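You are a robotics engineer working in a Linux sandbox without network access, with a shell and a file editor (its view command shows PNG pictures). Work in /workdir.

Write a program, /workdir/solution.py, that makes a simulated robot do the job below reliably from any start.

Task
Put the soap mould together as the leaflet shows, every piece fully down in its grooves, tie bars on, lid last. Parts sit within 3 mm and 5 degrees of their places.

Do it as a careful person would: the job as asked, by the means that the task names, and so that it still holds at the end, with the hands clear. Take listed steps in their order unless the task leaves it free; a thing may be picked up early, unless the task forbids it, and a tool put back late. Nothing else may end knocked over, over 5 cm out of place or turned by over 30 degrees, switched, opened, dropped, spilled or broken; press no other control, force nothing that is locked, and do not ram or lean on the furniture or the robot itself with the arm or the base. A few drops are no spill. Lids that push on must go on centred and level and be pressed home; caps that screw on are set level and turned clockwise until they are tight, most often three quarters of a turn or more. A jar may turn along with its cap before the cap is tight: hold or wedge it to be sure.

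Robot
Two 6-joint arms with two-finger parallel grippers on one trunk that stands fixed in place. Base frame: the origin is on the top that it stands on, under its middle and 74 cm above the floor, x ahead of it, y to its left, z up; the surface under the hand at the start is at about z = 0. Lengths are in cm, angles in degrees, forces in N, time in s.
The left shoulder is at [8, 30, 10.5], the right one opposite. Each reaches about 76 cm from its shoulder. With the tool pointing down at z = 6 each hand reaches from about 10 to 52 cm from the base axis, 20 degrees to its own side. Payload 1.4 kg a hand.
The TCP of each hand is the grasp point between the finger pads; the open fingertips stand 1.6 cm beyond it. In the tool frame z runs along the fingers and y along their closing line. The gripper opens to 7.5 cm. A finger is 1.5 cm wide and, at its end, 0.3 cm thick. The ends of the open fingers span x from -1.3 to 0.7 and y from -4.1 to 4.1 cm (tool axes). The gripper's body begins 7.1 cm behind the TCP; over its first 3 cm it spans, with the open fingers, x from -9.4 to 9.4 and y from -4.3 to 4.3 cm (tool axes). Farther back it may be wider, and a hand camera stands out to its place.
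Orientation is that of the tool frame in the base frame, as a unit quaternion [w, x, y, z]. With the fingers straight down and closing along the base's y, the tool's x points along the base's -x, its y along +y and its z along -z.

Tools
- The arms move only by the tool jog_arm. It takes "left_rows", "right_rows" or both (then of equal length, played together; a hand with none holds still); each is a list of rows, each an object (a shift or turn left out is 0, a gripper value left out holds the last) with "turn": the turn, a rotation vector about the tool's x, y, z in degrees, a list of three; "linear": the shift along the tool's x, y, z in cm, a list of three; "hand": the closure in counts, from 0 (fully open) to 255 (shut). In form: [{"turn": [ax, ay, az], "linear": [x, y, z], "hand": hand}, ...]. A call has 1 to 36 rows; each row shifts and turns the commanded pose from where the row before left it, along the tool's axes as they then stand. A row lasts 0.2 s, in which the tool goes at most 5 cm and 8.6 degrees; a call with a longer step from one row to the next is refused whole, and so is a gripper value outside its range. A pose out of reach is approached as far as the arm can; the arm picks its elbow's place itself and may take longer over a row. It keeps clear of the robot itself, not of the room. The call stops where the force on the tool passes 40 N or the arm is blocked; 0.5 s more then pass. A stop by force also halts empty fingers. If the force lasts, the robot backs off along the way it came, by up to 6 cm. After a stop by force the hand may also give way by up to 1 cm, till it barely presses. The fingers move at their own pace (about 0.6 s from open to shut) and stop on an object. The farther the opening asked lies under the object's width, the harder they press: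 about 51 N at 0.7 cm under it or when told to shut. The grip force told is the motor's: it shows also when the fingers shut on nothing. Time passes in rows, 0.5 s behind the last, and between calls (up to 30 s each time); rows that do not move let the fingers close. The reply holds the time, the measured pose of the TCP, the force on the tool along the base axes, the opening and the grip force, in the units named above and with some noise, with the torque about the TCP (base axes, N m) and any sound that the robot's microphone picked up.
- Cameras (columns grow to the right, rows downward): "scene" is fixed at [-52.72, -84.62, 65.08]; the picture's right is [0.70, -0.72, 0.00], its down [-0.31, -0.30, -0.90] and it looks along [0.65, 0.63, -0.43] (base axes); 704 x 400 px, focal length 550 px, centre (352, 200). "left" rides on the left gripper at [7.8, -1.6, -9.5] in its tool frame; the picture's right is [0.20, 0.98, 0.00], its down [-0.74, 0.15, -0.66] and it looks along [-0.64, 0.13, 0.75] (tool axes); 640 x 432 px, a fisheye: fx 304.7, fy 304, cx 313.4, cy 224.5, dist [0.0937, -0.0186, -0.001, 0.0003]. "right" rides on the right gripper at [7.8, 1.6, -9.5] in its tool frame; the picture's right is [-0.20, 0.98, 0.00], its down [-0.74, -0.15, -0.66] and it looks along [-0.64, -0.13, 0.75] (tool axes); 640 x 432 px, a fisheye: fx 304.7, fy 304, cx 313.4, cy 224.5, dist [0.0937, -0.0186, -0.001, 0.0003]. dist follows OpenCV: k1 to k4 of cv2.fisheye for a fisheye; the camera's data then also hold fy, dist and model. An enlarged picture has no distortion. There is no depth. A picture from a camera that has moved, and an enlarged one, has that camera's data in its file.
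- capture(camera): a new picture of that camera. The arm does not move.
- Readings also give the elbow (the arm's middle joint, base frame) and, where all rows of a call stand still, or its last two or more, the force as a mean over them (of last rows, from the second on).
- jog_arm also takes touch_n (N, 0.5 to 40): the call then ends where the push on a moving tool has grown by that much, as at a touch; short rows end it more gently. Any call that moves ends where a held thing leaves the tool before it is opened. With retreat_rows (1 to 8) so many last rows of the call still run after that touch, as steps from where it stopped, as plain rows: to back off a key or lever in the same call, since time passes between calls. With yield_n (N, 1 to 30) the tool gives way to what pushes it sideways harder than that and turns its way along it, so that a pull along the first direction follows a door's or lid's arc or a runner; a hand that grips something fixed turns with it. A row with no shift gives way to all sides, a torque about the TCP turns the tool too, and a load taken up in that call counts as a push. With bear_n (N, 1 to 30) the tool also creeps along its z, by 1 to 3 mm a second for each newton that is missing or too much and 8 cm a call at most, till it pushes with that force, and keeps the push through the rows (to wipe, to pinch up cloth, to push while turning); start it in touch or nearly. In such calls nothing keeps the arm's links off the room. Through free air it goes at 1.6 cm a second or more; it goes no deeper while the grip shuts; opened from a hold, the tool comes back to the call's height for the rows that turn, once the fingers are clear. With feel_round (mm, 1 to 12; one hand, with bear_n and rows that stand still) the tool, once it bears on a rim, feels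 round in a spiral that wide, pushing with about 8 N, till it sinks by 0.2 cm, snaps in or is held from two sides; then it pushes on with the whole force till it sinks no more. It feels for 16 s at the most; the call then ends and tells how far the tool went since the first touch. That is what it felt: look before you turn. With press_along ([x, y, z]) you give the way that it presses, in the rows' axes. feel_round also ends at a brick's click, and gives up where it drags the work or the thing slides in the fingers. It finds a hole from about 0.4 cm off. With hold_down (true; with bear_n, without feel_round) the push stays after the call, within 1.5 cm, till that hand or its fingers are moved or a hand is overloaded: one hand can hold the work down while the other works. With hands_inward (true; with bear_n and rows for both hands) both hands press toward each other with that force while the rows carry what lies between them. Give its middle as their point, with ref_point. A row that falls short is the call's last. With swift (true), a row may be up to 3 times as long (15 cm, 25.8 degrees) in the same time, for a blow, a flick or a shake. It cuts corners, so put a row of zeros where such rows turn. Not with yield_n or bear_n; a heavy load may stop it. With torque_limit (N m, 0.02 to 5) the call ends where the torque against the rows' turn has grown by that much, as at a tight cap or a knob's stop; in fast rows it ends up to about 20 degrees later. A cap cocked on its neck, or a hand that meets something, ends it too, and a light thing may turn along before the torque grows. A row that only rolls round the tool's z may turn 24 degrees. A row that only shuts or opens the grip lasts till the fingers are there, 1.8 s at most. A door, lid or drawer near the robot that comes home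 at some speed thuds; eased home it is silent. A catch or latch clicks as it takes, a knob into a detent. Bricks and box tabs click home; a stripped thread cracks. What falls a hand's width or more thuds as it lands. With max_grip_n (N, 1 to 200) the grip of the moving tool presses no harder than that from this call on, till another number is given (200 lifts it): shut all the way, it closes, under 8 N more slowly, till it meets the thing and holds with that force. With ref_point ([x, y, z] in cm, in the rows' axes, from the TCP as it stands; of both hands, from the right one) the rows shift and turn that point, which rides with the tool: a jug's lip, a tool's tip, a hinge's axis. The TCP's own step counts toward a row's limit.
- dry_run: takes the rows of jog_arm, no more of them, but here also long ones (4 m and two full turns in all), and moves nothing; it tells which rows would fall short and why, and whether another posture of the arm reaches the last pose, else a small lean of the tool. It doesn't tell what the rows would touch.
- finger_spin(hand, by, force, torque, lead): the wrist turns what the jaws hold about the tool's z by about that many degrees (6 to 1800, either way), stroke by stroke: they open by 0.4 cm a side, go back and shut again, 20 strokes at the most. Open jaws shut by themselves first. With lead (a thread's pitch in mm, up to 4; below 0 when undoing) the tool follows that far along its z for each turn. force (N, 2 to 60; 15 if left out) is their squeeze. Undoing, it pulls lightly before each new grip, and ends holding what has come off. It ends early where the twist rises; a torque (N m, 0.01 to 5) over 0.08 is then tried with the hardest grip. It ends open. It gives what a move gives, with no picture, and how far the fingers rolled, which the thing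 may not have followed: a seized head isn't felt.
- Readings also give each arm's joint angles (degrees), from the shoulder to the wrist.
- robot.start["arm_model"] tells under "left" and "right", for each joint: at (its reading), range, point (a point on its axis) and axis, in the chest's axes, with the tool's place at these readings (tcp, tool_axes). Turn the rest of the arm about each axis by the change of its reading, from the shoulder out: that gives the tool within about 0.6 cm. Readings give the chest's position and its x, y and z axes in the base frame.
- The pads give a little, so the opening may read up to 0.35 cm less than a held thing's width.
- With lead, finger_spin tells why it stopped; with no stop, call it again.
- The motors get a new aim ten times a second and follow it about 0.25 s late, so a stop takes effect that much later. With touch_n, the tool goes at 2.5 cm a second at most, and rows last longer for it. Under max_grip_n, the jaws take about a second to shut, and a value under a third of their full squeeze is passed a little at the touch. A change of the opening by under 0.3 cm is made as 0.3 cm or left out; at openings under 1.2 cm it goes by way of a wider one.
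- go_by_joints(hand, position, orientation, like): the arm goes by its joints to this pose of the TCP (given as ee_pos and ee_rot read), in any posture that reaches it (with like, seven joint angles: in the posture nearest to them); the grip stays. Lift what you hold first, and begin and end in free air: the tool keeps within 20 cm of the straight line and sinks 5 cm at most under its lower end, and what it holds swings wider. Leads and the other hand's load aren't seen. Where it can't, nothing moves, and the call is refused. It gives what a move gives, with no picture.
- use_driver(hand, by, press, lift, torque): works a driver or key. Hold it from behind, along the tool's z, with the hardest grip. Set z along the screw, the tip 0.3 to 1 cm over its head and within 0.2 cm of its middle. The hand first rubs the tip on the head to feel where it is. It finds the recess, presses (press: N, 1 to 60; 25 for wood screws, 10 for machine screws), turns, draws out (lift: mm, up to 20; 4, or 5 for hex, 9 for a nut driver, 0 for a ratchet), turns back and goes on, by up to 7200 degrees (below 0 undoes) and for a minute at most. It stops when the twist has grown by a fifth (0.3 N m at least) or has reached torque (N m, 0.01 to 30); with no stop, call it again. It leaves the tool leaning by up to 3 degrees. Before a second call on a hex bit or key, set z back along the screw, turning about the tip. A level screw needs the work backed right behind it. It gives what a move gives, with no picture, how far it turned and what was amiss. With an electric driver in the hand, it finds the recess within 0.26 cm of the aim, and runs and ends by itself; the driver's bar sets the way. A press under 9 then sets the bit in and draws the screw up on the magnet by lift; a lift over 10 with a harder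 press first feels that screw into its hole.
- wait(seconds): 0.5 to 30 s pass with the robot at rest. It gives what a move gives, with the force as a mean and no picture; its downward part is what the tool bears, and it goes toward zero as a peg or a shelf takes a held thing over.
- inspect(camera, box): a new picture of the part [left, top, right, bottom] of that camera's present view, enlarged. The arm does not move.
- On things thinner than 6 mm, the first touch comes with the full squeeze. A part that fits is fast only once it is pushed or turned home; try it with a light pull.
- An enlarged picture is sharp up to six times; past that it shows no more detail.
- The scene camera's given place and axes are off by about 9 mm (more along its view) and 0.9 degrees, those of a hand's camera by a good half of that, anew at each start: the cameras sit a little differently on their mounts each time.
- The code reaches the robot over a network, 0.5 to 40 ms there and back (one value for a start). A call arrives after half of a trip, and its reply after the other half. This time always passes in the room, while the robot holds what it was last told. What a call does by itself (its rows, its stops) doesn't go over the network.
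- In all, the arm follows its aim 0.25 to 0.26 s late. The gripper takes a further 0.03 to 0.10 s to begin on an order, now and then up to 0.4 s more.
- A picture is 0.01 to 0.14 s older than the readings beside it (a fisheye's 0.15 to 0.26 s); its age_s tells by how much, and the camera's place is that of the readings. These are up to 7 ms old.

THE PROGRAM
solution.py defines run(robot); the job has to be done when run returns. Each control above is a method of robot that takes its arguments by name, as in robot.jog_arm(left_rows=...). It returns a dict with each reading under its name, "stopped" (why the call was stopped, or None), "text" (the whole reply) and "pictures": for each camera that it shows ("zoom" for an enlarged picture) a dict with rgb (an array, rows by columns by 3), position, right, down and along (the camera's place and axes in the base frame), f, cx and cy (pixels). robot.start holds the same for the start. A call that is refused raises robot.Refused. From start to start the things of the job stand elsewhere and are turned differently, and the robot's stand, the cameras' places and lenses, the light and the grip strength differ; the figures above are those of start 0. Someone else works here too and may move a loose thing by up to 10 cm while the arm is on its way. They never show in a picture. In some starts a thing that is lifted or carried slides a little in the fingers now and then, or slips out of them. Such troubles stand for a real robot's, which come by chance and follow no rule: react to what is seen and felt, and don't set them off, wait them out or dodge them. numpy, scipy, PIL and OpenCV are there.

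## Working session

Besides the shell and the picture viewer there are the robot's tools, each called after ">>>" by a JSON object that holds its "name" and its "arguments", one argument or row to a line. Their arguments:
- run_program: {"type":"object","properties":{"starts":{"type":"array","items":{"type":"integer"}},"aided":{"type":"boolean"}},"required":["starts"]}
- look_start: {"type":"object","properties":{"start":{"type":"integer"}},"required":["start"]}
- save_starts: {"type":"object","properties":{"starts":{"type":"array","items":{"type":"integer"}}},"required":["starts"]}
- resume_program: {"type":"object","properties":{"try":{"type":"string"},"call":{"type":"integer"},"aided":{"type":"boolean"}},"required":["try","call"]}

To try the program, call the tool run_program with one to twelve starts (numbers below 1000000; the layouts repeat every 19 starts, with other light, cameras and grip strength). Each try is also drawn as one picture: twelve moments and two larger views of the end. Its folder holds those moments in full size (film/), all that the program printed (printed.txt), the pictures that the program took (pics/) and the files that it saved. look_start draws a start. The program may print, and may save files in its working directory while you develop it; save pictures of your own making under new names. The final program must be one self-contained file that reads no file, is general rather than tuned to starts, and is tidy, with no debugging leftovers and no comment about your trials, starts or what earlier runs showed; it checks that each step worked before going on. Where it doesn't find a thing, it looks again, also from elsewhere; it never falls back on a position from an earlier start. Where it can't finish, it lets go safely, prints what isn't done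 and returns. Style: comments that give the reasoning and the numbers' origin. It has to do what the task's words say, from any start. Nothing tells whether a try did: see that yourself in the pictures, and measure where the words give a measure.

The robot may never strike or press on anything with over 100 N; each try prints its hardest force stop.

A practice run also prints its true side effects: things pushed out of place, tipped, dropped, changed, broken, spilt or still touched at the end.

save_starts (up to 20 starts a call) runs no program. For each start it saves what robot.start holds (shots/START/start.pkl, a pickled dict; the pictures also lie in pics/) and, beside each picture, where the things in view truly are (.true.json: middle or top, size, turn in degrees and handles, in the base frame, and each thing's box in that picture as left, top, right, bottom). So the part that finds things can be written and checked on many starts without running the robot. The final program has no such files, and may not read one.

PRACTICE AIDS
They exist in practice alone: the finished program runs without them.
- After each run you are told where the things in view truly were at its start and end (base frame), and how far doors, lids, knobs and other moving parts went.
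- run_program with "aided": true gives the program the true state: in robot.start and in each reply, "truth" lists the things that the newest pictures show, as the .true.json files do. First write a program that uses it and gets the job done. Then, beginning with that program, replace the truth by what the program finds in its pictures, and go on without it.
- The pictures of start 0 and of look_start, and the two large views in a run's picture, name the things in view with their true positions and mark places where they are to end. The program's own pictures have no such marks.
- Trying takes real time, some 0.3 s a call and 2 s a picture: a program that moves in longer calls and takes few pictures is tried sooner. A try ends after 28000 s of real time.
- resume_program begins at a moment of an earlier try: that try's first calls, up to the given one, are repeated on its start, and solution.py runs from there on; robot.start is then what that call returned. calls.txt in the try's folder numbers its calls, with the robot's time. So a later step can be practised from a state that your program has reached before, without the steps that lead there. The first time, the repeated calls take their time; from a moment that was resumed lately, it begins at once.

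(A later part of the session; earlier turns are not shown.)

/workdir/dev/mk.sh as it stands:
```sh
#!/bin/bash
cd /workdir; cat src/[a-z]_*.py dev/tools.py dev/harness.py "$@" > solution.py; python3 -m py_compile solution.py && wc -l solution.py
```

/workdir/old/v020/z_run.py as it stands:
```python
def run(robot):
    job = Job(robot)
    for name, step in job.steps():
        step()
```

```bash
cd /workdir && cat src/j_job.py src/z_run.py; cat dev/harness.py dev/tools.py
```

```text
# ---------------------------------------------------------------- the job

# Here the sides point away from the left shoulder and the cross pieces away from the right one.
# Lowering a part then moves only joints that don't shift it across its groove.
BEST_PLACE = shift(27, 6) @ turn(z=-32)
POLE_RADIUS = 5.0  # the foot of the robot's trunk
SIDE_GRASP = shift(z=5.8) @ aimed(18)


def plate_grasp(plate):
    """Leaning well, so that the camera sees both lower corners and the wrist reaches over the mould."""
    return shift(z=plate.shape.body[1, 2] - 1.6) @ aimed(33)


class Job(Handling):
    # ---- the base

    def base_room(self, place):
        """The least distance of the base in this place from other things, the trunk and the arms' feet."""
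        outline = self.base.shape.points[::25] * [1, 1, 0]
        points = apply(place, np.vstack([outline + z * UP for z in (0.7, 2.0)]))
        feet = [(np.zeros(2), POLE_RADIUS), (self.left.points[0, :2], 9.0), (self.right.points[0, :2], 9.0)]
        return min(self.world.room(points, self.base.family()), LEAFLET_X + 4 - points[:, 0].max(),
                   *[np.linalg.norm(points[:, :2] - middle, axis=1).min() - radius for middle, radius in feet])

    def workable(self, place):
        plates = [place @ shift(x, 0, z) @ turn(z=90) @ turn(y=slant) @ plate_grasp(self.ends[0])
                  for x in (-PIN_X, PIN_X) for z, slant in ((BASE_SIZE[2], 0), (MOULD_TOP + 2, 10), (SKY, 0))]
        sides = [place @ shift(0, y, z) @ turn(y=4) @ SIDE_GRASP for y in (-GROOVE_Y, GROOVE_Y) for z in (0, SKY + 1)]
        return self.right.reaches(*plates) and self.left.reaches(*sides)

    def choose_place(self):
        """The place nearest to the best one that the base can be slid to."""
        def cost(place):
            distance, angle = gap(place, BEST_PLACE)
            return distance + angle / 3
        now = upright(self.base.pose)
        if cost(now) < 4 and self.workable(now):
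            return now
        places = [shift(x, y) @ BEST_PLACE @ turn(z=angle) for x in np.arange(-6, 7, 1.5) for y in np.arange(-9, 7, 1.5)
                  for angle in range(-24, 45, 4)]
        least = min(self.base_room(now), 2.0) - 0.3
        for place in sorted(places, key=cost):
            if (self.base_room(place) > 2.5 and all(self.base_room(blend(now, place, k / 8)) > least for k in range(1, 8))
                    and self.workable(place)):
                return place
        return now

    def bring_base(self):
        """Slides the base, held by a rim, to where both arms work well on it."""
        base = self.base
        for _ in range(3):
            if abs(wrap(heading(base.pose) - heading(BEST_PLACE))) > 90:  # both its ends are alike
                base.put(None, base.pose @ HALF_TURN, spread(0.3, 0.3, 0.02, 0.1, 0.1, 1))
            goal = self.choose_place()
            if gap(base.pose, goal)[0] < 1.5 and gap(base.pose, goal)[1] < 4:
                break
            rim = (GROOVE_Y + (SIDE_SIZE[1] + PLAY) / 2 + BASE_SIZE[1] / 2) / 2
            ways = [(hand, shift(0, y, 3.2) @ flip @ aimed(0)) for hand in (self.left, self.right)
                    for y in (-rim, rim) for flip in (STILL, HALF_TURN)]

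            def strain(way):
                solved = [way[0].solve(blend(base.pose, goal, share) @ way[1], margin=5) for share in (0, 0.5, 1)]
                return sum(1000 * miss for _, miss in solved) + max(abs(joints[5]) for joints, _ in solved)
            hand, grasp = min(ways, key=strain)
            if self.approach(hand, base, grasp, 3.2):
                self.drag(hand, goal)
            else:
                self.find_again(hand, base)
            self.park(hand)
        if not self.workable(upright(base.pose)):
            raise Trouble('the base could not be brought within reach of both arms')

    def drag(self, hand, goal):
        """Friction holds the soft arm back by centimetres, so its command is led by what it lags."""
        base, lead = self.base, np.zeros(6)
        hand.grip(0)
        grasp = inv(base.pose) @ hand.pose
        for step in range(40 * (hand.opening > 1)):
            distance, angle = gap(base.pose, goal)
            if distance < 1 and angle < 2.5:
                break
            wanted = hand.solve(blend(base.pose, goal, 1 / max(distance / 1.5, angle / 4, 1)) @ grasp, hand.joints)[0]
            stopped = hand.send([hand.chain(joints + lead)[0] for joints in ((hand.joints + wanted) / 2, wanted)], rest=0)
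            lead = 0.95 * (lead + 0.7 * (wanted - hand.joints))
            base.put(None, upright(hand.pose @ inv(grasp)), spread(0.5, 0.5, 0.03, 0.3, 0.3, 3))
            if stopped or hand.opening < 1:
                break
            if step % 3 == 2:
                hand.look()
                grasp = upright(inv(base.pose) @ hand.pose @ inv(grasp)) @ grasp
        hand.relax()
        hand.grip(3.2)
        self.go(hand, shift(z=8) @ hand.pose)
        base.loosen(spread(0.5, 0.5, 0, 0, 0, 3))
        if not hand.look().confirms(base):
            self.find_again(hand, base)

    # ---- the pieces

    def across(self, x, z):
        """The seat of a cross piece: between the tops of the two sides as they now stand."""
        near, far = sorted((apply(side.pose, (x * np.sign(side.local[0, 0]), 0, SIDE_SIZE[2])) for side in self.sides),
                           key=lambda point: apply(inv(self.base.pose), point)[1])
        return shift(*(near + far)[:2] / 2, z) @ turn(z=np.arctan2(*(far - near)[1::-1]) / DEG)

    def sits(self, hand, part, place):
        """Whether a part that was let go has its place on the base. One picture may mistake a height
        for a distance, so where it says no, the hand looks from two more places."""
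        left, here = inv(self.base.pose) @ part.pose, hand.pose
        for aside in (0, 5, -5):
            if aside:
                self.fly(hand, self.raised(hand, here @ shift(y=aside)))
            part.put(self.base, place, spread(0.15, 0.1, 0.05, 1, 0.3, 0.7))
            fit = self.look_at_mould(hand)
            self.reconsider(hand, fit.pictures[0], part, [left, shift(z=1) @ place], spread(0.3, 0.15, 0.5, 1.5, 3, 1))
            distance, angle = gap(place, part.local)
            if fit.confirms(part) and distance < 0.4 and angle < 3.5:
                return True
        return False

    def fit(self, hand, part, take, spare, seat, half, enter):
        """Takes a part, puts it in and makes sure that it sits right, or else does it again."""
        for attempt in range(5):
            try:
                if not hand.held:
                    take()
                seating = Seating(self, hand, seat, half, attempt)
                if not enter(seating):
                    print(f'Trying again: the {part.name} would not go in')
                    self.rise(hand)
                    continue
                # A part that sticks is let go all the same: pulling it would bring the mould up with it.
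                seating.down()
            except Slip as slip:
                print('Trying again:', slip)
                self.park(self.other(hand))
                self.find_again(hand, part)
                continue
            place = inv(self.base.pose) @ seat() @ seating.flip
            self.release(hand, spare)
            if self.sits(hand, part, place):
                return
            print(f'Trying again: the {part.name} does not sit right')
        raise Trouble(f'the {part.name} could not be put in')

    def fit_side(self, side):
        # Its slots have to face the middle, so the way that they face now decides its groove.
        y = GROOVE_Y * np.sign(side.pose[0, 0])
        self.fit(self.left, side, partial(self.take_thin, self.left, side, SIDE_GRASP, 2.2), 2.2,
                 lambda: self.base.pose @ shift(0, y, GROOVE_FLOOR), SIDE_SIZE[0] / 2, seat_side)

    def fit_plate(self, plate, x):
        self.fit(self.right, plate, partial(self.take_thin, self.right, plate, plate_grasp(plate), 1.8), 1.8,
                 partial(self.across, x, BASE_SIZE[2]), END_SIZE[0] / 2, seat_plate)

    def tie_grasp(self, tie, x):
        """A grasp for a bar as it lies, or None. Far out the wrist has to roll towards the arm."""
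        top = self.top(tie)
        grasps = [top @ flip @ shift(along, 0, -0.6) @ turn(x=roll) @ shift(z=z) @ aimed(lean)
                  for roll in (0, 8, -8, 16, -16) for along in (0, -1.5, -3, 1.5, 3) for z in (1.2, 1.6)
                  for lean in (20, 14, 28, 6) for flip in (STILL, HALF_TURN)]
        places = [self.across(x, MOULD_TOP) @ flip for flip in (STILL, HALF_TURN)] if abs(top[2, 2]) > 0.5 else []
        return self.best_grasp(self.right, tie, grasps, 1.6, places)

    def take_tie(self, tie, x):
        hand = self.right
        for _ in range(3):
            self.take(hand, tie, lambda: self.pinch(hand, tie, self.tie_grasp(tie, x), 1.6))
            if not by_edges(tie):
                return
            # It stood on edge. Let go 50 degrees over, it is well past the 34 at which it balances.
            standing = pose(nearest_rotation(np.rint(inv(upright(tie.pose)) @ tie.pose)[:3, :3]))
            self.put_back(hand, [flip @ turn(x=roll) @ standing for roll in (50, -50) for flip in (STILL, HALF_TURN)])
            self.rise(hand)
            self.find_again(hand, tie)
        raise Trouble('the tie bar could not be laid flat')

    def fit_tie(self, x):
        self.seek(self.right, self.ties, [self.outlook(self.right, -12)])
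        # One bar may lie in the way of the fingers for the other.
        tie = min((tie for tie in self.ties if tie.parent is not self.base),
                  key=lambda tie: not tie.known or self.tie_grasp(tie, x) is None)
        self.fit(self.right, tie, partial(self.take_tie, tie, x), 2.0, partial(self.across, x, MOULD_TOP), GROOVE_Y, seat_tie)

    def fit_lid(self):
        # Held crosswise, the lid leaves the camera a view of both tie bars. The fingertips go down to 3 mm over it.
        grasps = [flip @ turn(z=angle) @ shift(z=3.45) @ aimed(lean) for lean in (15, 25)
                  for angle in (-70, -50, -30, -10, 10, 30, 50, 70) for flip in (STILL, HALF_TURN)]

        def seat():
            return self.base.pose @ shift(z=MOULD_TOP - PLUG_SIZE[2])

        def seize():
            grasp = self.best_grasp(self.left, self.lid, grasps, 3.0, [seat(), seat() @ HALF_TURN])
            if grasp is None:
                raise Trouble('the lid lies where the hand cannot take it')
            return self.pinch(self.left, self.lid, grasp, 3.0)
        self.fit(self.left, self.lid, partial(self.take, self.left, self.lid, seize), 3.0, seat, LID_SIZE[0] / 2, seat_lid)

    def steps(self):
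        """The leaflet's steps in their order, each with its name."""
        slots = [-END_X, END_X, *SLOT_PITCH * np.arange(-2, 3)]
        return [('finding the parts', self.survey), ('placing the base', self.bring_base),
                *[('side', partial(self.fit_side, side)) for side in self.sides],
                ('clearing the left hand', partial(self.park, self.left)),
                *[(plate.name, partial(self.fit_plate, plate, x)) for plate, x in zip(self.ends + self.dividers, slots)],
                *[('tie bar', partial(self.fit_tie, x)) for x in (-PIN_X, PIN_X)],
                ('clearing the right hand', partial(self.park, self.right)),
                ('lid', self.fit_lid), ('clearing the left hand', partial(self.park, self.left))]

    def let_go(self, hand):
        """Puts down what the hand holds, and takes it out of the way."""
        hand.relax()
        if hand.held:
            self.put_back(hand)
        hand.grip(min(hand.opening + 1, FULL_OPENING))
        self.park(hand)


def run(robot):
    job = Job(robot)
    steps = job.steps()
    for k, (name, step) in enumerate(steps):
        try:
            step()
        except (Trouble, robot.Refused) as trouble:
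            print(f'Stopped, because {trouble}. Not done:', ', '.join(name for name, _ in steps[k:]))
            break
    else:
        print('The soap mould is put together.')
        return
    for hand in (job.left, job.right):
        try:
            job.let_go(hand)
        except (Trouble, robot.Refused) as trouble:
            print(f'The {hand.side} hand could not be cleared, because {trouble}.')

# ======== dev harness
import pickle,time,traceback
LOG=[]; SAVE=[True]; NOTE=[]; ROB=[None]
def note(*a): NOTE.append(' '.join(str(x) for x in a))
class Rec:
    def __init__(s,robot): s.r=robot; s.start=robot.start; s.Refused=robot.Refused; LOG.append(('start',{},robot.start)); s.truth=robot.start.get('truth'); s.n=0
    def __getattr__(s,n):
        def f(**k):
            if s.n>=CAP[0]: raise Cap()
            r=getattr(s.r,n)(**k); s.n+=1
            if 'truth' in r and n=='capture': s.truth=r['truth']
            if r.get('stopped'): print('STOPPED',s.n,r['stopped']); note('STOPPED',s.n,r['text'])
            LOG.append((n,k,{a:b for a,b in r.items() if a!='pictures'}|({'pictures':{c:{a:b for a,b in p.items() if a!='rgb'} for c,p in r['pictures'].items()}} if 'pictures' in r else {}))); return r
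        return f
def wrapm(cls,name):
    def d(g):
        old=getattr(cls,name); setattr(cls,name,lambda self,*a,**k: g(old,self,*a,**k))
    return d
@wrapm(Hand,'look')
def _(old,self,*a,**k):
    before=self.camera.pose; fit=old(self,*a,**k); n=self.robot.n
    drop=[t.name for t in self.world.known() if t not in fit.traced and t.paint!='grip']
    note('     look',n,self.side,'%.2f %d'%fit.support(),'inn',tw(inv(before)@self.camera.pose),'chi %.1f'%np.linalg.norm(fit.step),drop or '')
    if SAVE[0]:
        ims=[overlay(fit,0,1.48)[:639]]+[cv2.resize(overlay(fit,i,1),(639,639)) for i in range(1,len(fit.edges))]
        cv2.imwrite('o%03d.jpg'%n,np.hstack(ims),[1,80])
    return fit
def show(s,tag):
    T=s.now(); h=s.hand
    note(' ',h.robot.n,tag,'far',s.at(s.far)-s.far,'near',s.at(s.near)-s.near,'roll %.1f'%np.degrees(T[2,1]),'F',h.force,'tilt',np.array([np.degrees(t.local[2,1]) for t in s.job.sides]).round(1))
@wrapm(Seating,'look')
def _(old,s,*a,**k):
    if s.seen is s.hand.command: return
    p=s.at(s.far)[1],s.at(s.near)[1]; old(s,*a,**k); show(s,'look (%.2f %.2f)'%p); NOTE[-1]+=' '+truth_note(s.job,s.part)
@wrapm(Seating,'move')
def _(old,s,*a,**k): old(s,*a,**k); show(s,'move')
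PECK=[]
@wrapm(Seating,'sinks')
def _(old,s,*a,**k):
    b=s.now(); r=old(s,*a,**k); PECK.append('+' if r else '-'); note('  trial',r,'depth %.2f'%(a[1]-s.at(a[0])[2])); return r
@wrapm(Hand,'hop')
def _(old,h,j,moved=JOINT_SETS[-1]):
    b=h.joints.copy(); r=old(h,j,moved); note('       hop',h.robot.n,moved,((j-b)/DEG).round(2),'miss',((h.joints-j)/DEG).round(2)); return r
@wrapm(Job,'look_in_hand')
def _(old,s,hand,*a,**k):
    b=hand.held.local; r=old(s,hand,*a,**k); d=tw(inv(b)@hand.held.local).round(3)
    if np.abs(d).max()>0: note('     inhand',d,'w',hand.opening)
    if np.abs(d[:3]).max()>.35 or np.abs(d[3:]).max()>3: print('SLID',hand.robot.n,hand.held.name,d)
    return r
SNAP={}; JOB=[None]
@wrapm(Job,'__init__')
def _(old,s,*a,**k): old(s,*a,**k); JOB[0]=s
@wrapm(Hand,'capture')
def _(old,h,*a,**k):
    p=old(h,*a,**k); SNAP[h.robot.n]=snapshot(JOB[0]); return p
def truth_note(job,part):
    tr=ROB[0].truth
    if not tr: return ''
    for o in tr:
        if o['name']=='soap mould base': TB[0]=o
    nm={'side':'grooved side','lid':'mould lid'}.get(part.name,part.name); c=apply(part.pose,(part.shape.bounds[0]+part.shape.bounds[1])/2)
    os_=[o for o in tr if o['name']==nm]
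    if not os_ or not TB[0]: return ''
    o=min(os_,key=lambda o:np.linalg.norm(o['centre']-c)); B=truth_pose(TB[0])
    if abs(wrap(heading(B)-heading(job.base.pose)))>90: B=B@turn(z=180)
    return 'ERR %s tilt %s/%.0f'%(apply(inv(job.base.pose),c)-apply(inv(B),o['centre']),o['tilt'],np.degrees(np.arccos(min(1,part.pose[2,2]))))
TB=[None]
@wrapm(Hand,'grip')
def _(old,h,*a,**k): old(h,*a,**k); note('  grip',h.robot.n,a,h.opening,h.squeeze)
@wrapm(Job,'approach')
def _(old,s,hand,thing,grasp,*a,**k):
    r=old(s,hand,thing,grasp,*a,**k); note('  approach',hand.robot.n,thing.name,r,tw(inv(thing.pose@grasp)@hand.pose),'grasp',grasp[:3,3],round(heading(grasp))); return r
@wrapm(Job,'find_again')
def _(old,s,hand,thing,*a,**k): print('FIND',hand.robot.n,thing.name); note('FIND',hand.robot.n,thing.name); return old(s,hand,thing,*a,**k)
for _n in('nudge','put_back','erect','pinch_edges','pass_over'):
    def _w(old,s,hand,*a,_n=_n,**k): print(_n.upper(),hand.robot.n); note('FIND',hand.robot.n,_n); return old(s,hand,*a,**k)
    wrapm(Job,_n)(_w)
@wrapm(Job,'sits')
def _(old,s,hand,part,place):
    r=old(s,hand,part,place); note('  sits',hand.robot.n,r,tw(inv(place)@part.local),truth_note(s,part)); return r
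_disc=discover
def discover(hand,picture,thing,*a,**k):
    r=_disc(hand,picture,thing,*a,**k); note('  discover',hand.robot.n,thing.name,r,*((thing.pose[:3,3],round(heading(thing.pose)),thing.pose[2,:3]) if r else ())); return r
_steps=Job.steps; SUM=[]
def steps(job): return list(steps2(job))
def steps2(job):
    for name,step in _steps(job):
        def f(name=name,step=step):
            note('=====',name,ROB[0].n); PECK.clear(); n=ROB[0].n
            try: return step()
            except Trouble: note(traceback.format_exc()); raise
            finally:
                if PECK: SUM.append('%s%s'%(name[0],''.join(PECK)+str(ROB[0].n-n)))
                if name=='placing the base': SUM.append('B(%.0f,%.0f,%.0f)'%(*job.base.pose[:2,3],heading(job.base.pose)))
                note('  placed',[(t.name[0],*tw(inv(t.rest)@t.local).round(2).tolist()) for t in job.base.family()[1:]][-1:])
        yield name,f
Job.steps=steps
_run=run
CAP=[1200]
class Cap(BaseException): pass
def run(robot):
    ROB[0]=Rec(robot)
    try: _run(ROB[0])
    except (Exception,Cap): print(ROB[0].n,''.join(traceback.format_exc().splitlines(True)[-4:])); note(traceback.format_exc())
    finally: print(' '.join(SUM)); pickle.dump(LOG,open('log.pkl','wb')); pickle.dump(SNAP,open('snaps.pkl','wb')); open('note.txt','w').write('\n'.join(NOTE))
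np.set_printoptions(precision=2,suppress=True,linewidth=200)
def overlay(fit,i=0,scale=2):
    e=fit.edges[i]; miss,w=fit.found[i]
    im=cv2.resize(np.ascontiguousarray(e.picture.rgb[...,::-1]),None,fx=scale,fy=scale,interpolation=cv2.INTER_CUBIC)
    px=e.picture.project(e.in_camera(*fit.poses())[0])
    for p,m,ww in zip(px,miss,w):
        c=(0,255,0) if ww>0.12 else (0,0,255)
        cv2.circle(im,tuple(np.round(((p+.5)*scale-.5)*16).astype(int).tolist()),16+(scale>1.5)*4,c,-1,cv2.LINE_AA,4)
    return im
def truth_pose(o):
    n=o['name']; yaw=o['yaw']+(90 if n in('divider','end board','tie bar') or 'board' in n else 0)
    return shift(o['centre'][0],o['centre'][1],o['foot_top_z'][0])@turn(z=yaw)
def tw(T):
    t=to_twist(T); t[3:]/=DEG; return t
SHAPES={'soap mould base':base_shape(),'grooved side':side_shape(),'mould lid':lid_shape(),'end board':plain(END_SIZE,'beech'),'divider':plain(DIVIDER_SIZE,'white',bevel=.06),'tie bar':plain(TIE_SIZE,'red',bevel=.08),'soap mould dividers board':rack_shape(),'soap mould sides board':stand_shape()}
def snapshot(job):
    w=job.world; nodes=[None,job.left,job.right,job.left.camera,job.right.camera]+w.things
    ix=lambda t:[i for i,n in enumerate(nodes) if n is t][0]
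    return dict(state=w.state.copy(),cover=w.cover.copy(),things=[(ix(t.parent),t.rest) for t in nodes[3:]],
      hands=[dict({k:np.copy(getattr(h,k)) for k in('reading','command','joints','motors','load','lead','trail','force')},opening=h.opening,gripped=h.gripped,width=h.width,held=ix(h.held)) for h in nodes[1:3]])
def restore(job,S):
    w=job.world; nodes=[None,job.left,job.right,job.left.camera,job.right.camera]+w.things
    w.state=S['state'].copy(); w.cover=S['cover'].copy()
    for t,(p,r) in zip(nodes[3:],S['things']): t.parent,t.rest=nodes[p],r
    for h,d in zip(nodes[1:3],S['hands']):
        for k,v in d.items(): setattr(h,k,nodes[v] if k=='held' else np.copy(v) if isinstance(v,np.ndarray) else v)
```

```bash
cd /workdir && dev/mk.sh && ls runs | tail -12 && cat dev/x7.py && cat dev/td.py && cat dev/lib.py
```

```text
2058 solution.py
022_start0
022_start10
022_start18
022_start2
022_start3
022_start6
023_start0
023_start2
023_start3
023_start4
023_start5
023_start9
def _run(robot):
    job=Job(robot); h=job.right; L=job.left
    job.survey()
    seed=int(robot.start['right_ee_pos'][2]*100); rng=np.random.default_rng(seed)
    P=job.dividers+job.ends
    def drop(hand,part,choose,spare):
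        job.grasp(hand,part,choose,spare); T=hand.pose; b=part.pose
        hand.line(shift(z=2.5)@T,pace=.8); T=hand.pose
        path=hand.course([shift(z=10)@T],2.0); k=rng.integers(1,4)
        rows=[]
        for q in path:
            c=hand.chain(q+hand.lead*FIRST_JOINT)[0]@hand.trail; rows.append(row(hand.command,c)); hand.command=c
        rows[k]['hand']=int(255*(1-(hand.opening+.4)/7.5))
        hand.read(robot.jog_arm(**{hand.side+'_rows':rows+[{}]})); hand.command=hand.reading
        part.forget(); hand.capture(); hand.grip(7.5); hand.trim()
        for v in job.vantages(hand,b[:2,3],2):
            job.fly(hand,job.raised(hand,v)); hand.look()
        nm={'side':'grooved side'}.get(part.name,part.name)
        print(part.name,k,hand.robot.n,'at',b[:2,3],[(o['centre'],o['yaw'],o['tilt']) for o in robot.truth if o['name']==nm and (o['tilt']>3 or o['centre'][2]>(4.3 if nm=='divider' else 4.6 if nm=='end board' else 6.2))])
    for k in ((5,2,0),(6,3,0))[seed%2]:
        p=P[k]
        try: drop(h,p,lambda:turn(z=180*(p.pose[1,0]<0))@plate_grasp(p),1.8)
        except Trouble as t: print(k,t)
    s=job.sides[0]
    drop(L,s,lambda:turn(z=180*(s.pose[0,0]<0))@SIDE_GRASP,2.2)
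from lib import *
run=sys.argv[1]; R,job,S,at=opened(run); what=sys.argv[2]
for n in map(int,sys.argv[3:]):
    n=min(S,key=lambda k:abs(k-n)); h,pic=at(n)
    T=job.ties if what=='tie' else [getattr(job,what)]
    for t in T: t.forget()
    h.look(picture=pic); tr=[o for o in R.L[n][2]['truth'] if what in o['name'] or what=='rack' and 'dividers b' in o['name'] or what=='stand' and 'sides b' in o['name']]
    for t in T:
        t0=time.time(); ok=discover(h,pic,t,*job.ways_to_lie(t))
        if ok:
            c=apply(t.pose,t.shape.bounds.mean(0)); o=min(tr,key=lambda o:np.linalg.norm(o['centre']-c))
            print(run,n,'found',c,'err',c-o['centre']-(job.rack.pose[:3,3]+1.5*UP-[x for x in R.start['truth'] if 'dividers b' in x['name']][0]['centre'] if what=='tie' else 0),'tilt %.0f/%d'%(np.degrees(np.arccos(min(1,t.pose[2,2]))),o['tilt']),'%.0fs'%(time.time()-t0))
        else: print(run,n,'none',len(tr)); break
import glob,pickle,sys,os,json,time
for f in sorted(glob.glob('/workdir/src/[a-y]_*.py')): exec(compile(open(f).read(),f,'exec'))
exec(open('/workdir/dev/tools.py').read())
def montage(ims,cols,out='/workdir/pics/m.png'):
    h=max(i.shape[0] for i in ims); w=max(i.shape[1] for i in ims); L=[]
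    for i in ims:
        c=np.zeros((h,w,3),np.uint8); c[:i.shape[0],:i.shape[1]]=i; L.append(c)
    while len(L)%cols: L.append(np.zeros((h,w,3),np.uint8))
    cv2.imwrite(out,np.vstack([np.hstack(L[r:r+cols]) for r in range(0,len(L),cols)]))
class Fake:
    def __init__(s,start): s.start=start
sys.path.insert(0,'/workdir/dev')
from replay import Replay
def opened(run):
    R=Replay(run); job=Job(Fake(R.start)); S=pickle.load(open(R.dir+'/snaps.pkl','rb'))
    def at(n):
        restore(job,S[n]); side=R.L[n][1]['camera']; return getattr(job,side),Picture(R.reply(n)['pictures'][side])
    return R,job,S,at
def scatter(panels,cols,w=420,h=320,out='/workdir/pics/m.png'):
    ims=[]
    for title,x,y,c,lim in panels:
        im=np.full((h,w,3),255,np.uint8); x=np.asarray(x,float); y=np.asarray(y,float)
        x0,x1,y0,y1=lim if lim else (x.min(),x.max()+1e-9,y.min(),y.max()+1e-9)
        X=lambda v:int((v-x0)/(x1-x0)*(w-40)+35); Y=lambda v:int(h-20-(v-y0)/(y1-y0)*(h-40))
        for v in np.linspace(x0,x1,5): cv2.line(im,(X(v),20),(X(v),h-20),(215,215,215)); cv2.putText(im,'%.3g'%v,(X(v)-12,h-6),0,.35,(0,0,0))
        for v in np.linspace(y0,y1,5): cv2.line(im,(35,Y(v)),(w,Y(v)),(215,215,215)); cv2.putText(im,'%.3g'%v,(0,Y(v)+3),0,.35,(0,0,0))
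        C=[(200,0,0),(0,0,220),(0,150,0),(150,150,150),(200,0,200),(0,160,200)]
        for a,b,k in zip(x,y,c if c is not None else [0]*len(x)):
            if np.isfinite(a+b): cv2.circle(im,(X(np.clip(a,x0,x1)),Y(np.clip(b,y0,y1))),1,C[int(k)%6],-1)
        cv2.putText(im,title,(40,14),0,.45,(0,0,0)); ims.append(im)
    montage(ims,cols,out)
```

>>> {"name": "run_program", "arguments": {
  "starts": [0,10,18,5,7,8],
  "aided": true
}}

```text
start 0: the program ran to its end; ended at 728 s after 851 calls; force stops 0; side effects: none; picture: runs/024_start0/film.png
truly, at the start (base frame, cm): soap mould base middle [33.1, 6.2, 1.3], turned 141.0 degrees; grooved side middle [34.9, 52.3, 6.0], turned 1.0 degrees; grooved side middle [35.0, 46.8, 6.0], turned -179.0 degrees; mould lid middle [35.2, 36.5, 3.4], turned 1.0 degrees; end board middle [50.5, -21.5, 4.4], turned 0.0 degrees; end board middle [45.9, -21.5, 4.4], turned 0.0 degrees; divider middle [41.3, -21.5, 4.2], turned 0.0 degrees; divider middle [36.7, -21.5, 4.2], turned 0.0 degrees; divider middle [32.1, -21.5, 4.2], turned 0.0 degrees; divider middle [27.5, -21.5, 4.2], turned 0.0 degrees; divider middle [22.9, -21.5, 4.2], turned 0.0 degrees; tie bar middle [19.4, -37.0, 2.2], turned -121.0 degrees; tie bar middle [25.5, -29.8, 2.2], turned -95.0 degrees; soap mould dividers board middle [36.5, -26.5, 1.5], turned -90.0 degrees; soap mould sides board middle [35.1, 42.3, 1.5], turned -89.0 degrees; leaflet middle [64.5, 7.0, 13.3], turned -90.0 degrees
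truly, at the end (base frame, cm): soap mould base middle [30.1, 6.0, 1.3], turned 151.0 degrees; grooved side middle [32.6, 10.3, 5.8], turned -29.0 degrees; grooved side middle [27.7, 1.7, 5.8], turned 151.0 degrees; mould lid middle [30.1, 6.0, 10.2], turned -29.0 degrees; divider middle [37.9, 1.8, 5.4], turned -29.0 degrees; tie bar middle [43.5, -1.4, 9.4], turned -29.0 degrees; tie bar middle [16.8, 13.4, 9.4], turned -30.0 degrees; soap mould sides board middle [35.1, 42.3, 1.5], turned -89.0 degrees; soap mould dividers board middle [36.5, -26.5, 1.5], turned -90.0 degrees
FIND 436 tie bar
NUDGE 479
FIND 491 tie bar
NUDGE 670
FIND 687 tie bar
SLID 831 lid [ 0.36 -0.12 -0.15 -0.77  0.05 -0.12]
The soap mould is put together.
B(28,6,-29) s+37 s+27 e++40 e++37 d++44 d++42 d++47 d++46 d++45 t+35 t+382 l+33

start 10: the program ran to its end; ended at 709 s after 569 calls; force stops 0; side effects: none; picture: runs/024_start10/film.png
truly, at the start (base frame, cm): soap mould base middle [29.4, -0.7, 1.3], turned -173.0 degrees; grooved side middle [41.0, 49.8, 6.0], turned -6.0 degrees; grooved side middle [40.4, 44.3, 6.0], turned 174.0 degrees; mould lid middle [36.8, 27.8, 3.4], turned -128.0 degrees; end board middle [50.5, -26.5, 4.4], turned 0.0 degrees; end board middle [45.9, -26.5, 4.4], turned 0.0 degrees; divider middle [41.3, -26.5, 4.2], turned 0.0 degrees; divider middle [36.7, -26.5, 4.2], turned 0.0 degrees; divider middle [32.1, -26.5, 4.2], turned 0.0 degrees; divider middle [27.5, -26.5, 4.2], turned 0.0 degrees; divider middle [22.9, -26.5, 4.2], turned 0.0 degrees; tie bar middle [15.4, -36.9, 0.8], turned -178.0 degrees; tie bar middle [39.9, -41.8, 2.2], turned -158.0 degrees; soap mould dividers board middle [36.5, -31.5, 1.5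], turned -90.0 degrees; soap mould sides board middle [39.9, 39.9, 1.5], turned -96.0 degrees; leaflet middle [64.5, 2.0, 13.3], turned -90.0 degrees
truly, at the end (base frame, cm): soap mould base middle [28.7, 3.8, 1.3], turned 143.0 degrees; grooved side middle [31.7, 7.8, 5.8], turned -37.0 degrees; grooved side middle [25.7, -0.2, 5.8], turned 143.0 degrees; mould lid middle [28.8, 3.7, 10.2], turned 144.0 degrees; end board middle [17.9, 11.9, 5.6], turned -37.0 degrees; divider middle [35.8, -1.4, 5.4], turned -37.0 degrees; tie bar middle [41.0, -5.3, 9.4], turned -36.0 degrees; tie bar middle [16.4, 12.9, 9.4], turned -37.0 degrees; soap mould dividers board middle [36.5, -31.5, 1.5], turned -90.0 degrees; soap mould sides board middle [39.9, 39.9, 1.5], turned -96.0 degrees
FIND 465 tie bar
SLID 506 tie bar [-0.78  0.07  0.26 -0.54  3.54 -1.23]
SLID 521 tie bar [ 0.77 -0.    0.17  0.19  1.74  0.38]
SLID 551 lid [ 0.08 -0.16 -0.61 -7.12  0.41 -0.52]
SLID 561 lid [-0.2   0.2   0.79  7.28  0.02 -0.02]
The soap mould is put together.
B(28,5,-34) s+28 s+40 e++42 e++35 d++54 d++37 d++53 d++50 d++44 t+32 t-+76 l+28

start 18: the program ran to its end; ended at 801 s after 664 calls; force stops 0; side effects: none; picture: runs/024_start18/film.png
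truly, at the start (base frame, cm): soap mould base middle [29.2, -1.2, 1.3], turned -143.0 degrees; grooved side middle [38.1, 43.6, 6.0], turned 7.0 degrees; grooved side middle [38.8, 38.1, 6.0], turned -173.0 degrees; mould lid middle [40.1, 27.9, 3.4], turned 7.0 degrees; end board middle [50.5, -31.5, 4.4], turned 0.0 degrees; end board middle [45.9, -31.5, 4.4], turned 0.0 degrees; divider middle [41.3, -31.5, 4.2], turned 0.0 degrees; divider middle [36.7, -31.5, 4.2], turned 0.0 degrees; divider middle [32.1, -31.5, 4.2], turned 0.0 degrees; divider middle [27.5, -31.5, 4.2], turned 0.0 degrees; divider middle [22.9, -31.5, 4.2], turned 0.0 degrees; tie bar middle [48.3, -45.5, 2.2], turned 149.0 degrees; soap mould sides board middle [39.3, 33.7, 1.5], turned -83.0 degrees; soap mould dividers board middle [36.5, -36.5, 1.5], turned -90.0 degrees; leaflet middle [64.5, -3.0, 13.3], turned -90.0 degrees
truly, at the end (base frame, cm): soap mould base middle [28.3, 3.0, 1.3], turned 145.0 degrees; grooved side middle [31.3, 7.1, 5.8], turned -35.0 degrees; grooved side middle [25.4, -1.0, 5.8], turned 145.0 degrees; mould lid middle [28.1, 3.0, 10.2], turned -35.0 degrees; divider middle [35.5, -2.1, 5.4], turned 144.0 degrees; tie bar middle [40.7, -5.8, 9.4], turned 144.0 degrees; tie bar middle [15.9, 11.9, 9.4], turned -36.0 degrees; soap mould dividers board middle [36.5, -36.5, 1.5], turned -90.0 degrees; soap mould sides board middle [39.3, 33.7, 1.5], turned -83.0 degrees
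FIND 434 tie bar
NUDGE 453
FIND 461 tie bar
NUDGE 478
FIND 486 tie bar
FIND 507 tie bar
FIND 522 tie bar
NUDGE 529
FIND 548 tie bar
PUT_BACK 563
FIND 572 tie bar
SLID 611 lid [-0.34 -0.16 -0.66 -7.13  0.5  -0.62]
SLID 614 lid [ 0.12  0.21  0.74  6.71 -0.3   0.34]
Trying again: the lid does not sit right
The soap mould is put together.
B(27,4,-33) s+32 s+26 e++38 e++46 d++30 d++35 d++33 d++54 d++40 t+34 t+175 l++64

start 5: the program ran to its end; ended at 628 s after 472 calls; force stops 0; side effects: none; picture: runs/024_start5/film.png
truly, at the start (base frame, cm): soap mould base middle [21.0, -3.1, 1.3], turned -64.0 degrees; grooved side middle [36.4, 44.0, 6.0], turned -8.0 degrees; grooved side middle [35.6, 38.5, 6.0], turned 172.0 degrees; mould lid middle [34.1, 28.3, 3.4], turned -8.0 degrees; end board middle [50.5, -31.5, 4.4], turned 0.0 degrees; end board middle [45.9, -31.5, 4.4], turned 0.0 degrees; divider middle [41.3, -31.5, 4.2], turned 0.0 degrees; divider middle [36.7, -31.5, 4.2], turned 0.0 degrees; divider middle [32.1, -31.5, 4.2], turned 0.0 degrees; divider middle [27.5, -31.5, 4.2], turned 0.0 degrees; divider middle [22.9, -31.5, 4.2], turned 0.0 degrees; tie bar middle [29.6, -50.7, 0.8], turned -90.0 degrees; tie bar middle [43.0, -46.0, 2.2], turned -4.0 degrees; soap mould dividers board middle [36.5, -36.5, 1.5], turned -90.0 degrees; soap mould sides board middle [34.9, 34.1, 1.5], turned -98.0 degrees; leaflet middle [64.5, -3.0, 13.3], turned -90.0 degrees
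truly, at the end (base frame, cm): soap mould base middle [27.7, 5.5, 1.3], turned -27.0 degrees; grooved side middle [30.0, 9.9, 5.8], turned -27.0 degrees; grooved side middle [25.4, 1.1, 5.8], turned 153.0 degrees; mould lid middle [27.8, 5.3, 10.4], turned -26.0 degrees; divider middle [35.5, 1.5, 5.4], turned 153.0 degrees; tie bar middle [14.0, 12.4, 9.4], turned -28.0 degrees; tie bar middle [41.3, -1.4, 9.4], turned 153.0 degrees; soap mould sides board middle [34.9, 34.1, 1.5], turned -98.0 degrees; soap mould dividers board middle [36.5, -36.5, 1.5], turned -90.0 degrees
The soap mould is put together.
B(27,5,-27) s+39 s+26 e++35 e++42 d++35 d++36 d++39 d++40 d++42 t+35 t+29 l+29

start 7: the program ran to its end; ended at 657 s after 1200 calls; force stops 0; side effects: none; picture: runs/024_start7/film.png
truly, at the start (base frame, cm): soap mould base middle [25.6, 7.6, 1.3], turned 85.0 degrees; grooved side middle [34.8, 53.8, 6.0], turned -1.0 degrees; grooved side middle [34.7, 48.3, 6.0], turned 179.0 degrees; mould lid middle [34.6, 38.0, 3.4], turned -1.0 degrees; end board middle [50.5, -21.5, 4.4], turned 0.0 degrees; end board middle [45.9, -21.5, 4.4], turned 0.0 degrees; divider middle [41.3, -21.5, 4.2], turned 0.0 degrees; divider middle [36.7, -21.5, 4.2], turned 0.0 degrees; divider middle [32.1, -21.5, 4.2], turned 0.0 degrees; divider middle [27.5, -21.5, 4.2], turned 0.0 degrees; divider middle [22.9, -21.5, 4.2], turned 0.0 degrees; tie bar middle [21.1, -36.7, 2.2], turned 82.0 degrees; tie bar middle [36.7, -34.7, 2.2], turned 125.0 degrees; soap mould dividers board middle [36.5, -26.5, 1.5], turned -90.0 degrees; soap mould sides board middle [34.7, 43.8, 1.5], turned -91.0 degrees; leaflet middle [63.8, 7.4, 13.3], turned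 -90.0 degrees
truly, at the end (base frame, cm): soap mould base middle [28.2, 5.2, 1.3], turned 147.0 degrees; grooved side middle [31.0, 9.3, 5.8], turned -33.0 degrees; grooved side middle [25.5, 1.1, 5.8], turned 147.0 degrees; mould lid middle [34.6, 38.0, 3.4], turned -1.0 degrees; end board middle [39.5, -2.2, 5.6], turned -34.0 degrees; end board middle [16.9, 12.6, 5.6], turned -34.0 degrees; divider middle [35.6, 0.4, 5.4], turned -34.0 degrees; divider middle [31.9, 2.8, 5.4], turned -34.0 degrees; divider middle [28.2, 5.3, 5.4], turned -34.0 degrees; divider middle [24.5, 7.6, 5.4], turned -34.0 degrees; divider middle [20.8, 10.0, 5.4], turned -34.0 degrees; tie bar middle [21.1, -36.7, 2.2], turned 82.0 degrees; tie bar middle [15.4, 13.6, 9.4], turned 146.0 degrees; soap mould sides board middle [34.7, 43.8, 1.5], turned -91.0 degrees; soap mould dividers board middle [36.5, -26.5, 1.5], turned -90.0 degrees
NUDGE 851
FIND 866 tie bar
NUDGE 1057
FIND 1072 tie bar
1200   File "solution.py", line 1962, in f
    if s.n>=CAP[0]: raise Cap()
                    ^^^^^^^^^^^
<run_path>.Cap

B(29,6,-32) s+35 s+42 e++41 e++37 d++36 d++35 d++47 d++44 d++35 t+84

start 8: the program ran to its end; ended at 735 s after 622 calls; force stops 0; side effects: none; picture: runs/024_start8/film.png
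truly, at the start (base frame, cm): soap mould base middle [26.7, 0.3, 1.3], turned -174.0 degrees; grooved side middle [37.0, 52.3, 6.0], turned -1.0 degrees; grooved side middle [36.9, 46.8, 6.0], turned 179.0 degrees; mould lid middle [34.6, 27.7, 3.2], turned 146.0 degrees; end board middle [50.5, -21.5, 4.4], turned 0.0 degrees; end board middle [45.9, -21.5, 4.4], turned 0.0 degrees; divider middle [41.3, -21.5, 4.2], turned 0.0 degrees; divider middle [36.7, -21.5, 4.2], turned 0.0 degrees; divider middle [32.1, -21.5, 4.2], turned 0.0 degrees; divider middle [27.5, -21.5, 4.2], turned 0.0 degrees; divider middle [22.9, -21.5, 4.2], turned 0.0 degrees; tie bar middle [40.1, -36.8, 2.2], turned -88.0 degrees; tie bar middle [20.4, -34.0, 2.2], turned 120.0 degrees; soap mould dividers board middle [36.5, -26.5, 1.5], turned -90.0 degrees; soap mould sides board middle [36.9, 42.3, 1.5], turned -91.0 degrees; leaflet middle [64.5, 7.0, 13.3], turned -90.0 degrees
truly, at the end (base frame, cm): soap mould base middle [28.5, 5.1, 1.3], turned 148.0 degrees; grooved side middle [31.2, 9.3, 5.8], turned -32.0 degrees; grooved side middle [25.9, 0.9, 5.8], turned 148.0 degrees; mould lid middle [28.3, 6.7, 11.1], turned 143.0 degrees; end board middle [40.1, -1.9, 5.6], turned -32.0 degrees; end board middle [17.1, 12.2, 5.6], turned -32.0 degrees; divider middle [36.1, 0.6, 5.4], turned -32.0 degrees; tie bar middle [15.5, 13.2, 9.4], turned -32.0 degrees; tie bar middle [41.5, -2.9, 9.4], turned 148.0 degrees; soap mould sides board middle [36.9, 42.3, 1.5], turned -91.0 degrees; soap mould dividers board middle [36.5, -26.5, 1.5], turned -90.0 degrees
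SLID 582 lid [ 0.69  0.11 -0.27  2.09  3.82  0.26]
Trying again: the lid does not sit right
FIND 609 lid
Stopped, because the lid lies where the hand cannot take it. Not done: lid, clearing the left hand
B(28,5,-31) s+27 s+45 e+-+46 e++46 d++57 d++66 d++54 d++53 d++52 t+31 t+33 l+62
```

```bash
cd /workdir && cat dev/notes.py; grep -n "=====" runs/024_start5/note.txt | tail -3; awk '/===== lid/{f=1} f' runs/024_start5/note.txt | cut -c1-220
```

```text
import sys,re,pickle,numpy as np
run=sys.argv[1]; lo,hi=int(sys.argv[2]),int(sys.argv[3]); pat=sys.argv[4] if len(sys.argv)>4 else r'look \(|move|trial|====|grip|inhand|approach|FIND|STOP'
L=pickle.load(open(f'/workdir/runs/{run}/log.pkl','rb')); base={}; b=None
for i,(n,a,r) in enumerate(L):
    for o in r.get('truth',[]) if n=='capture' else []:
        if o['name']=='soap mould base': b=(*o['centre'][:2],o['yaw'])
    base[i]=b
n=0
for line in open(f'/workdir/runs/{run}/note.txt'):
    m=re.match(r'\s*(?:look|grip|approach|FIND|=====[a-z ]*|discover)?\s*(\d+) ',line.rstrip()+' ')
    if m and 'trial' not in line: n=int(m.group(1))
    if lo<=n<=hi and re.search(pat,line):
        s=re.sub(r'\s+',' ',line.strip()).replace('[ ','[').replace(' ]',']').replace('0.','.') if False else re.sub(r'(?<![\d])0\.','.',re.sub(r'\s+',' ',line.strip()).replace('[ ','[').replace(' ]',']'))
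        print(s+(' B%s'%(base[n],) if 'look (' in line and base.get(n) else ''))
444:===== clearing the right hand 441
446:===== lid 442
475:===== clearing the left hand 471
===== lid 442
  reached 8 [-0.28  0.15 -0.13 -0.24 -0.51  0.24] 0.20
     look 445 left 0.84 573 inn [ 0.01  0.03 -0.01  0.16  0.03 -0.13] chi 5.2 
  reached 3.8 [-0.11 -0.04 -0.32 -0.24 -0.27  0.34] 0.34
     look 447 left 0.81 463 inn [-0.   -0.05  0.02  0.07 -0.1   0.  ] chi 2.0 
  reached 0 [-0.07  0.02 -0.05 -0.06  0.16  0.18] 0.07
     look 449 left 0.79 335 inn [-0.01 -0.03  0.02  0.17 -0.02 -0.08] chi 1.7 
  approach 449 lid True [-0.1   0.02  0.02  0.11  0.53  0.28] grasp [0.   0.   3.45] 130
  grip 450 (0,) 2.88 57.3
     look 453 left 0.97 543 inn [ 0.01  0.08  0.07  0.09  0.01 -0.02] chi 2.6 
     look 456 left 0.99 289 inn [ 0.04 -0.08  0.01 -0.1   0.03  0.04] chi 2.5 
       hop 457 [1 1 1 1 1 1] [ 0.43  0.41  3.09 -4.49  1.01  0.58] miss [-0.14  0.14 -0.6   0.02  0.25 -0.16]
       hop 458 [1 1 1 1 0 0] [ 0.26 -0.02  0.45  0.14  0.    0.  ] miss [-0.14  0.4  -0.15 -0.04  0.    0.07]
     look 459 left 0.99 283 inn [ 0.03  0.03  0.03 -0.    0.12 -0.02] chi 2.3 
  459 look (0.06 0.07) far [0.13 0.06 1.85] near [0.13 0.02 1.97] roll 0.5 F [ 0.8 -0.3 -1.9] tilt [-1.1  1. ] ERR [0.01 0.07 0.01] tilt 0/0
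       hop 460 [1 1 1 1 0 0] [ 0.13 -0.55  0.24  0.01  0.    0.  ] miss [-0.1   0.52 -0.46  0.24  0.    0.  ]
       hop 461 [1 0 0 0 0 0] [0.11 0.   0.   0.   0.   0.  ] miss [-0.03  0.   -0.    0.    0.    0.04]
     look 462 left 0.99 285 inn [ 0.02 -0.    0.02 -0.   -0.   -0.01] chi 1.6 
  462 look (-0.00 -0.02) far [ 0.07 -0.02  1.95] near [ 0.07 -0.04  2.08] roll 0.5 F [ 0.9  0.4 -2.2] tilt [-1.1  2.5] ERR [-0.01  0.13  0.01] tilt 0/0
  463 move far [ 0.13 -0.09  0.56] near [ 0.13 -0.11  0.66] roll 0.4 F [ 2.  -0.7 -1.3] tilt [-1.1  2.5]
     look 464 left 0.99 293 inn [ 0.02 -0.02  0.01  0.01 -0.   -0.  ] chi 1.9 
  464 look (-0.09 -0.11) far [ 0.09 -0.08  0.5 ] near [ 0.09 -0.13  0.62] roll 0.4 F [ 2.  -0.7 -1.3] tilt [-1.1  3.8] ERR [ 0.01  0.06 -0.04] tilt 0/0
  trial True depth 0.94
  465 move far [ 0.23 -0.14  0.61] near [ 0.24 -0.2   0.17] roll -0.2 F [ 2.3 -1.7  3.2] tilt [-1.1  3.8]
  grip 467 (5.88,) 5.88 0.1
     look 469 left 0.98 408 inn [-0.   -0.06  0.02 -0.16  0.03 -0.07] chi 4.9 
     look 471 left 0.97 353 inn [-0.07 -0.12  0.05 -0.08 -0.02  0.1 ] chi 5.8 ['stand']
  sits 471 True [ 0.21 -0.08  0.16 -2.82  0.17  0.04] ERR [ 0.03  0.15 -0.04] tilt 2/3
  placed [('t', -0.07, -0.01, -0.04, 0.03, -0.15, -0.37)]
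===== clearing the left hand 471
  placed [('t', -0.07, -0.01, -0.04, 0.03, -0.15, -0.37)]
```

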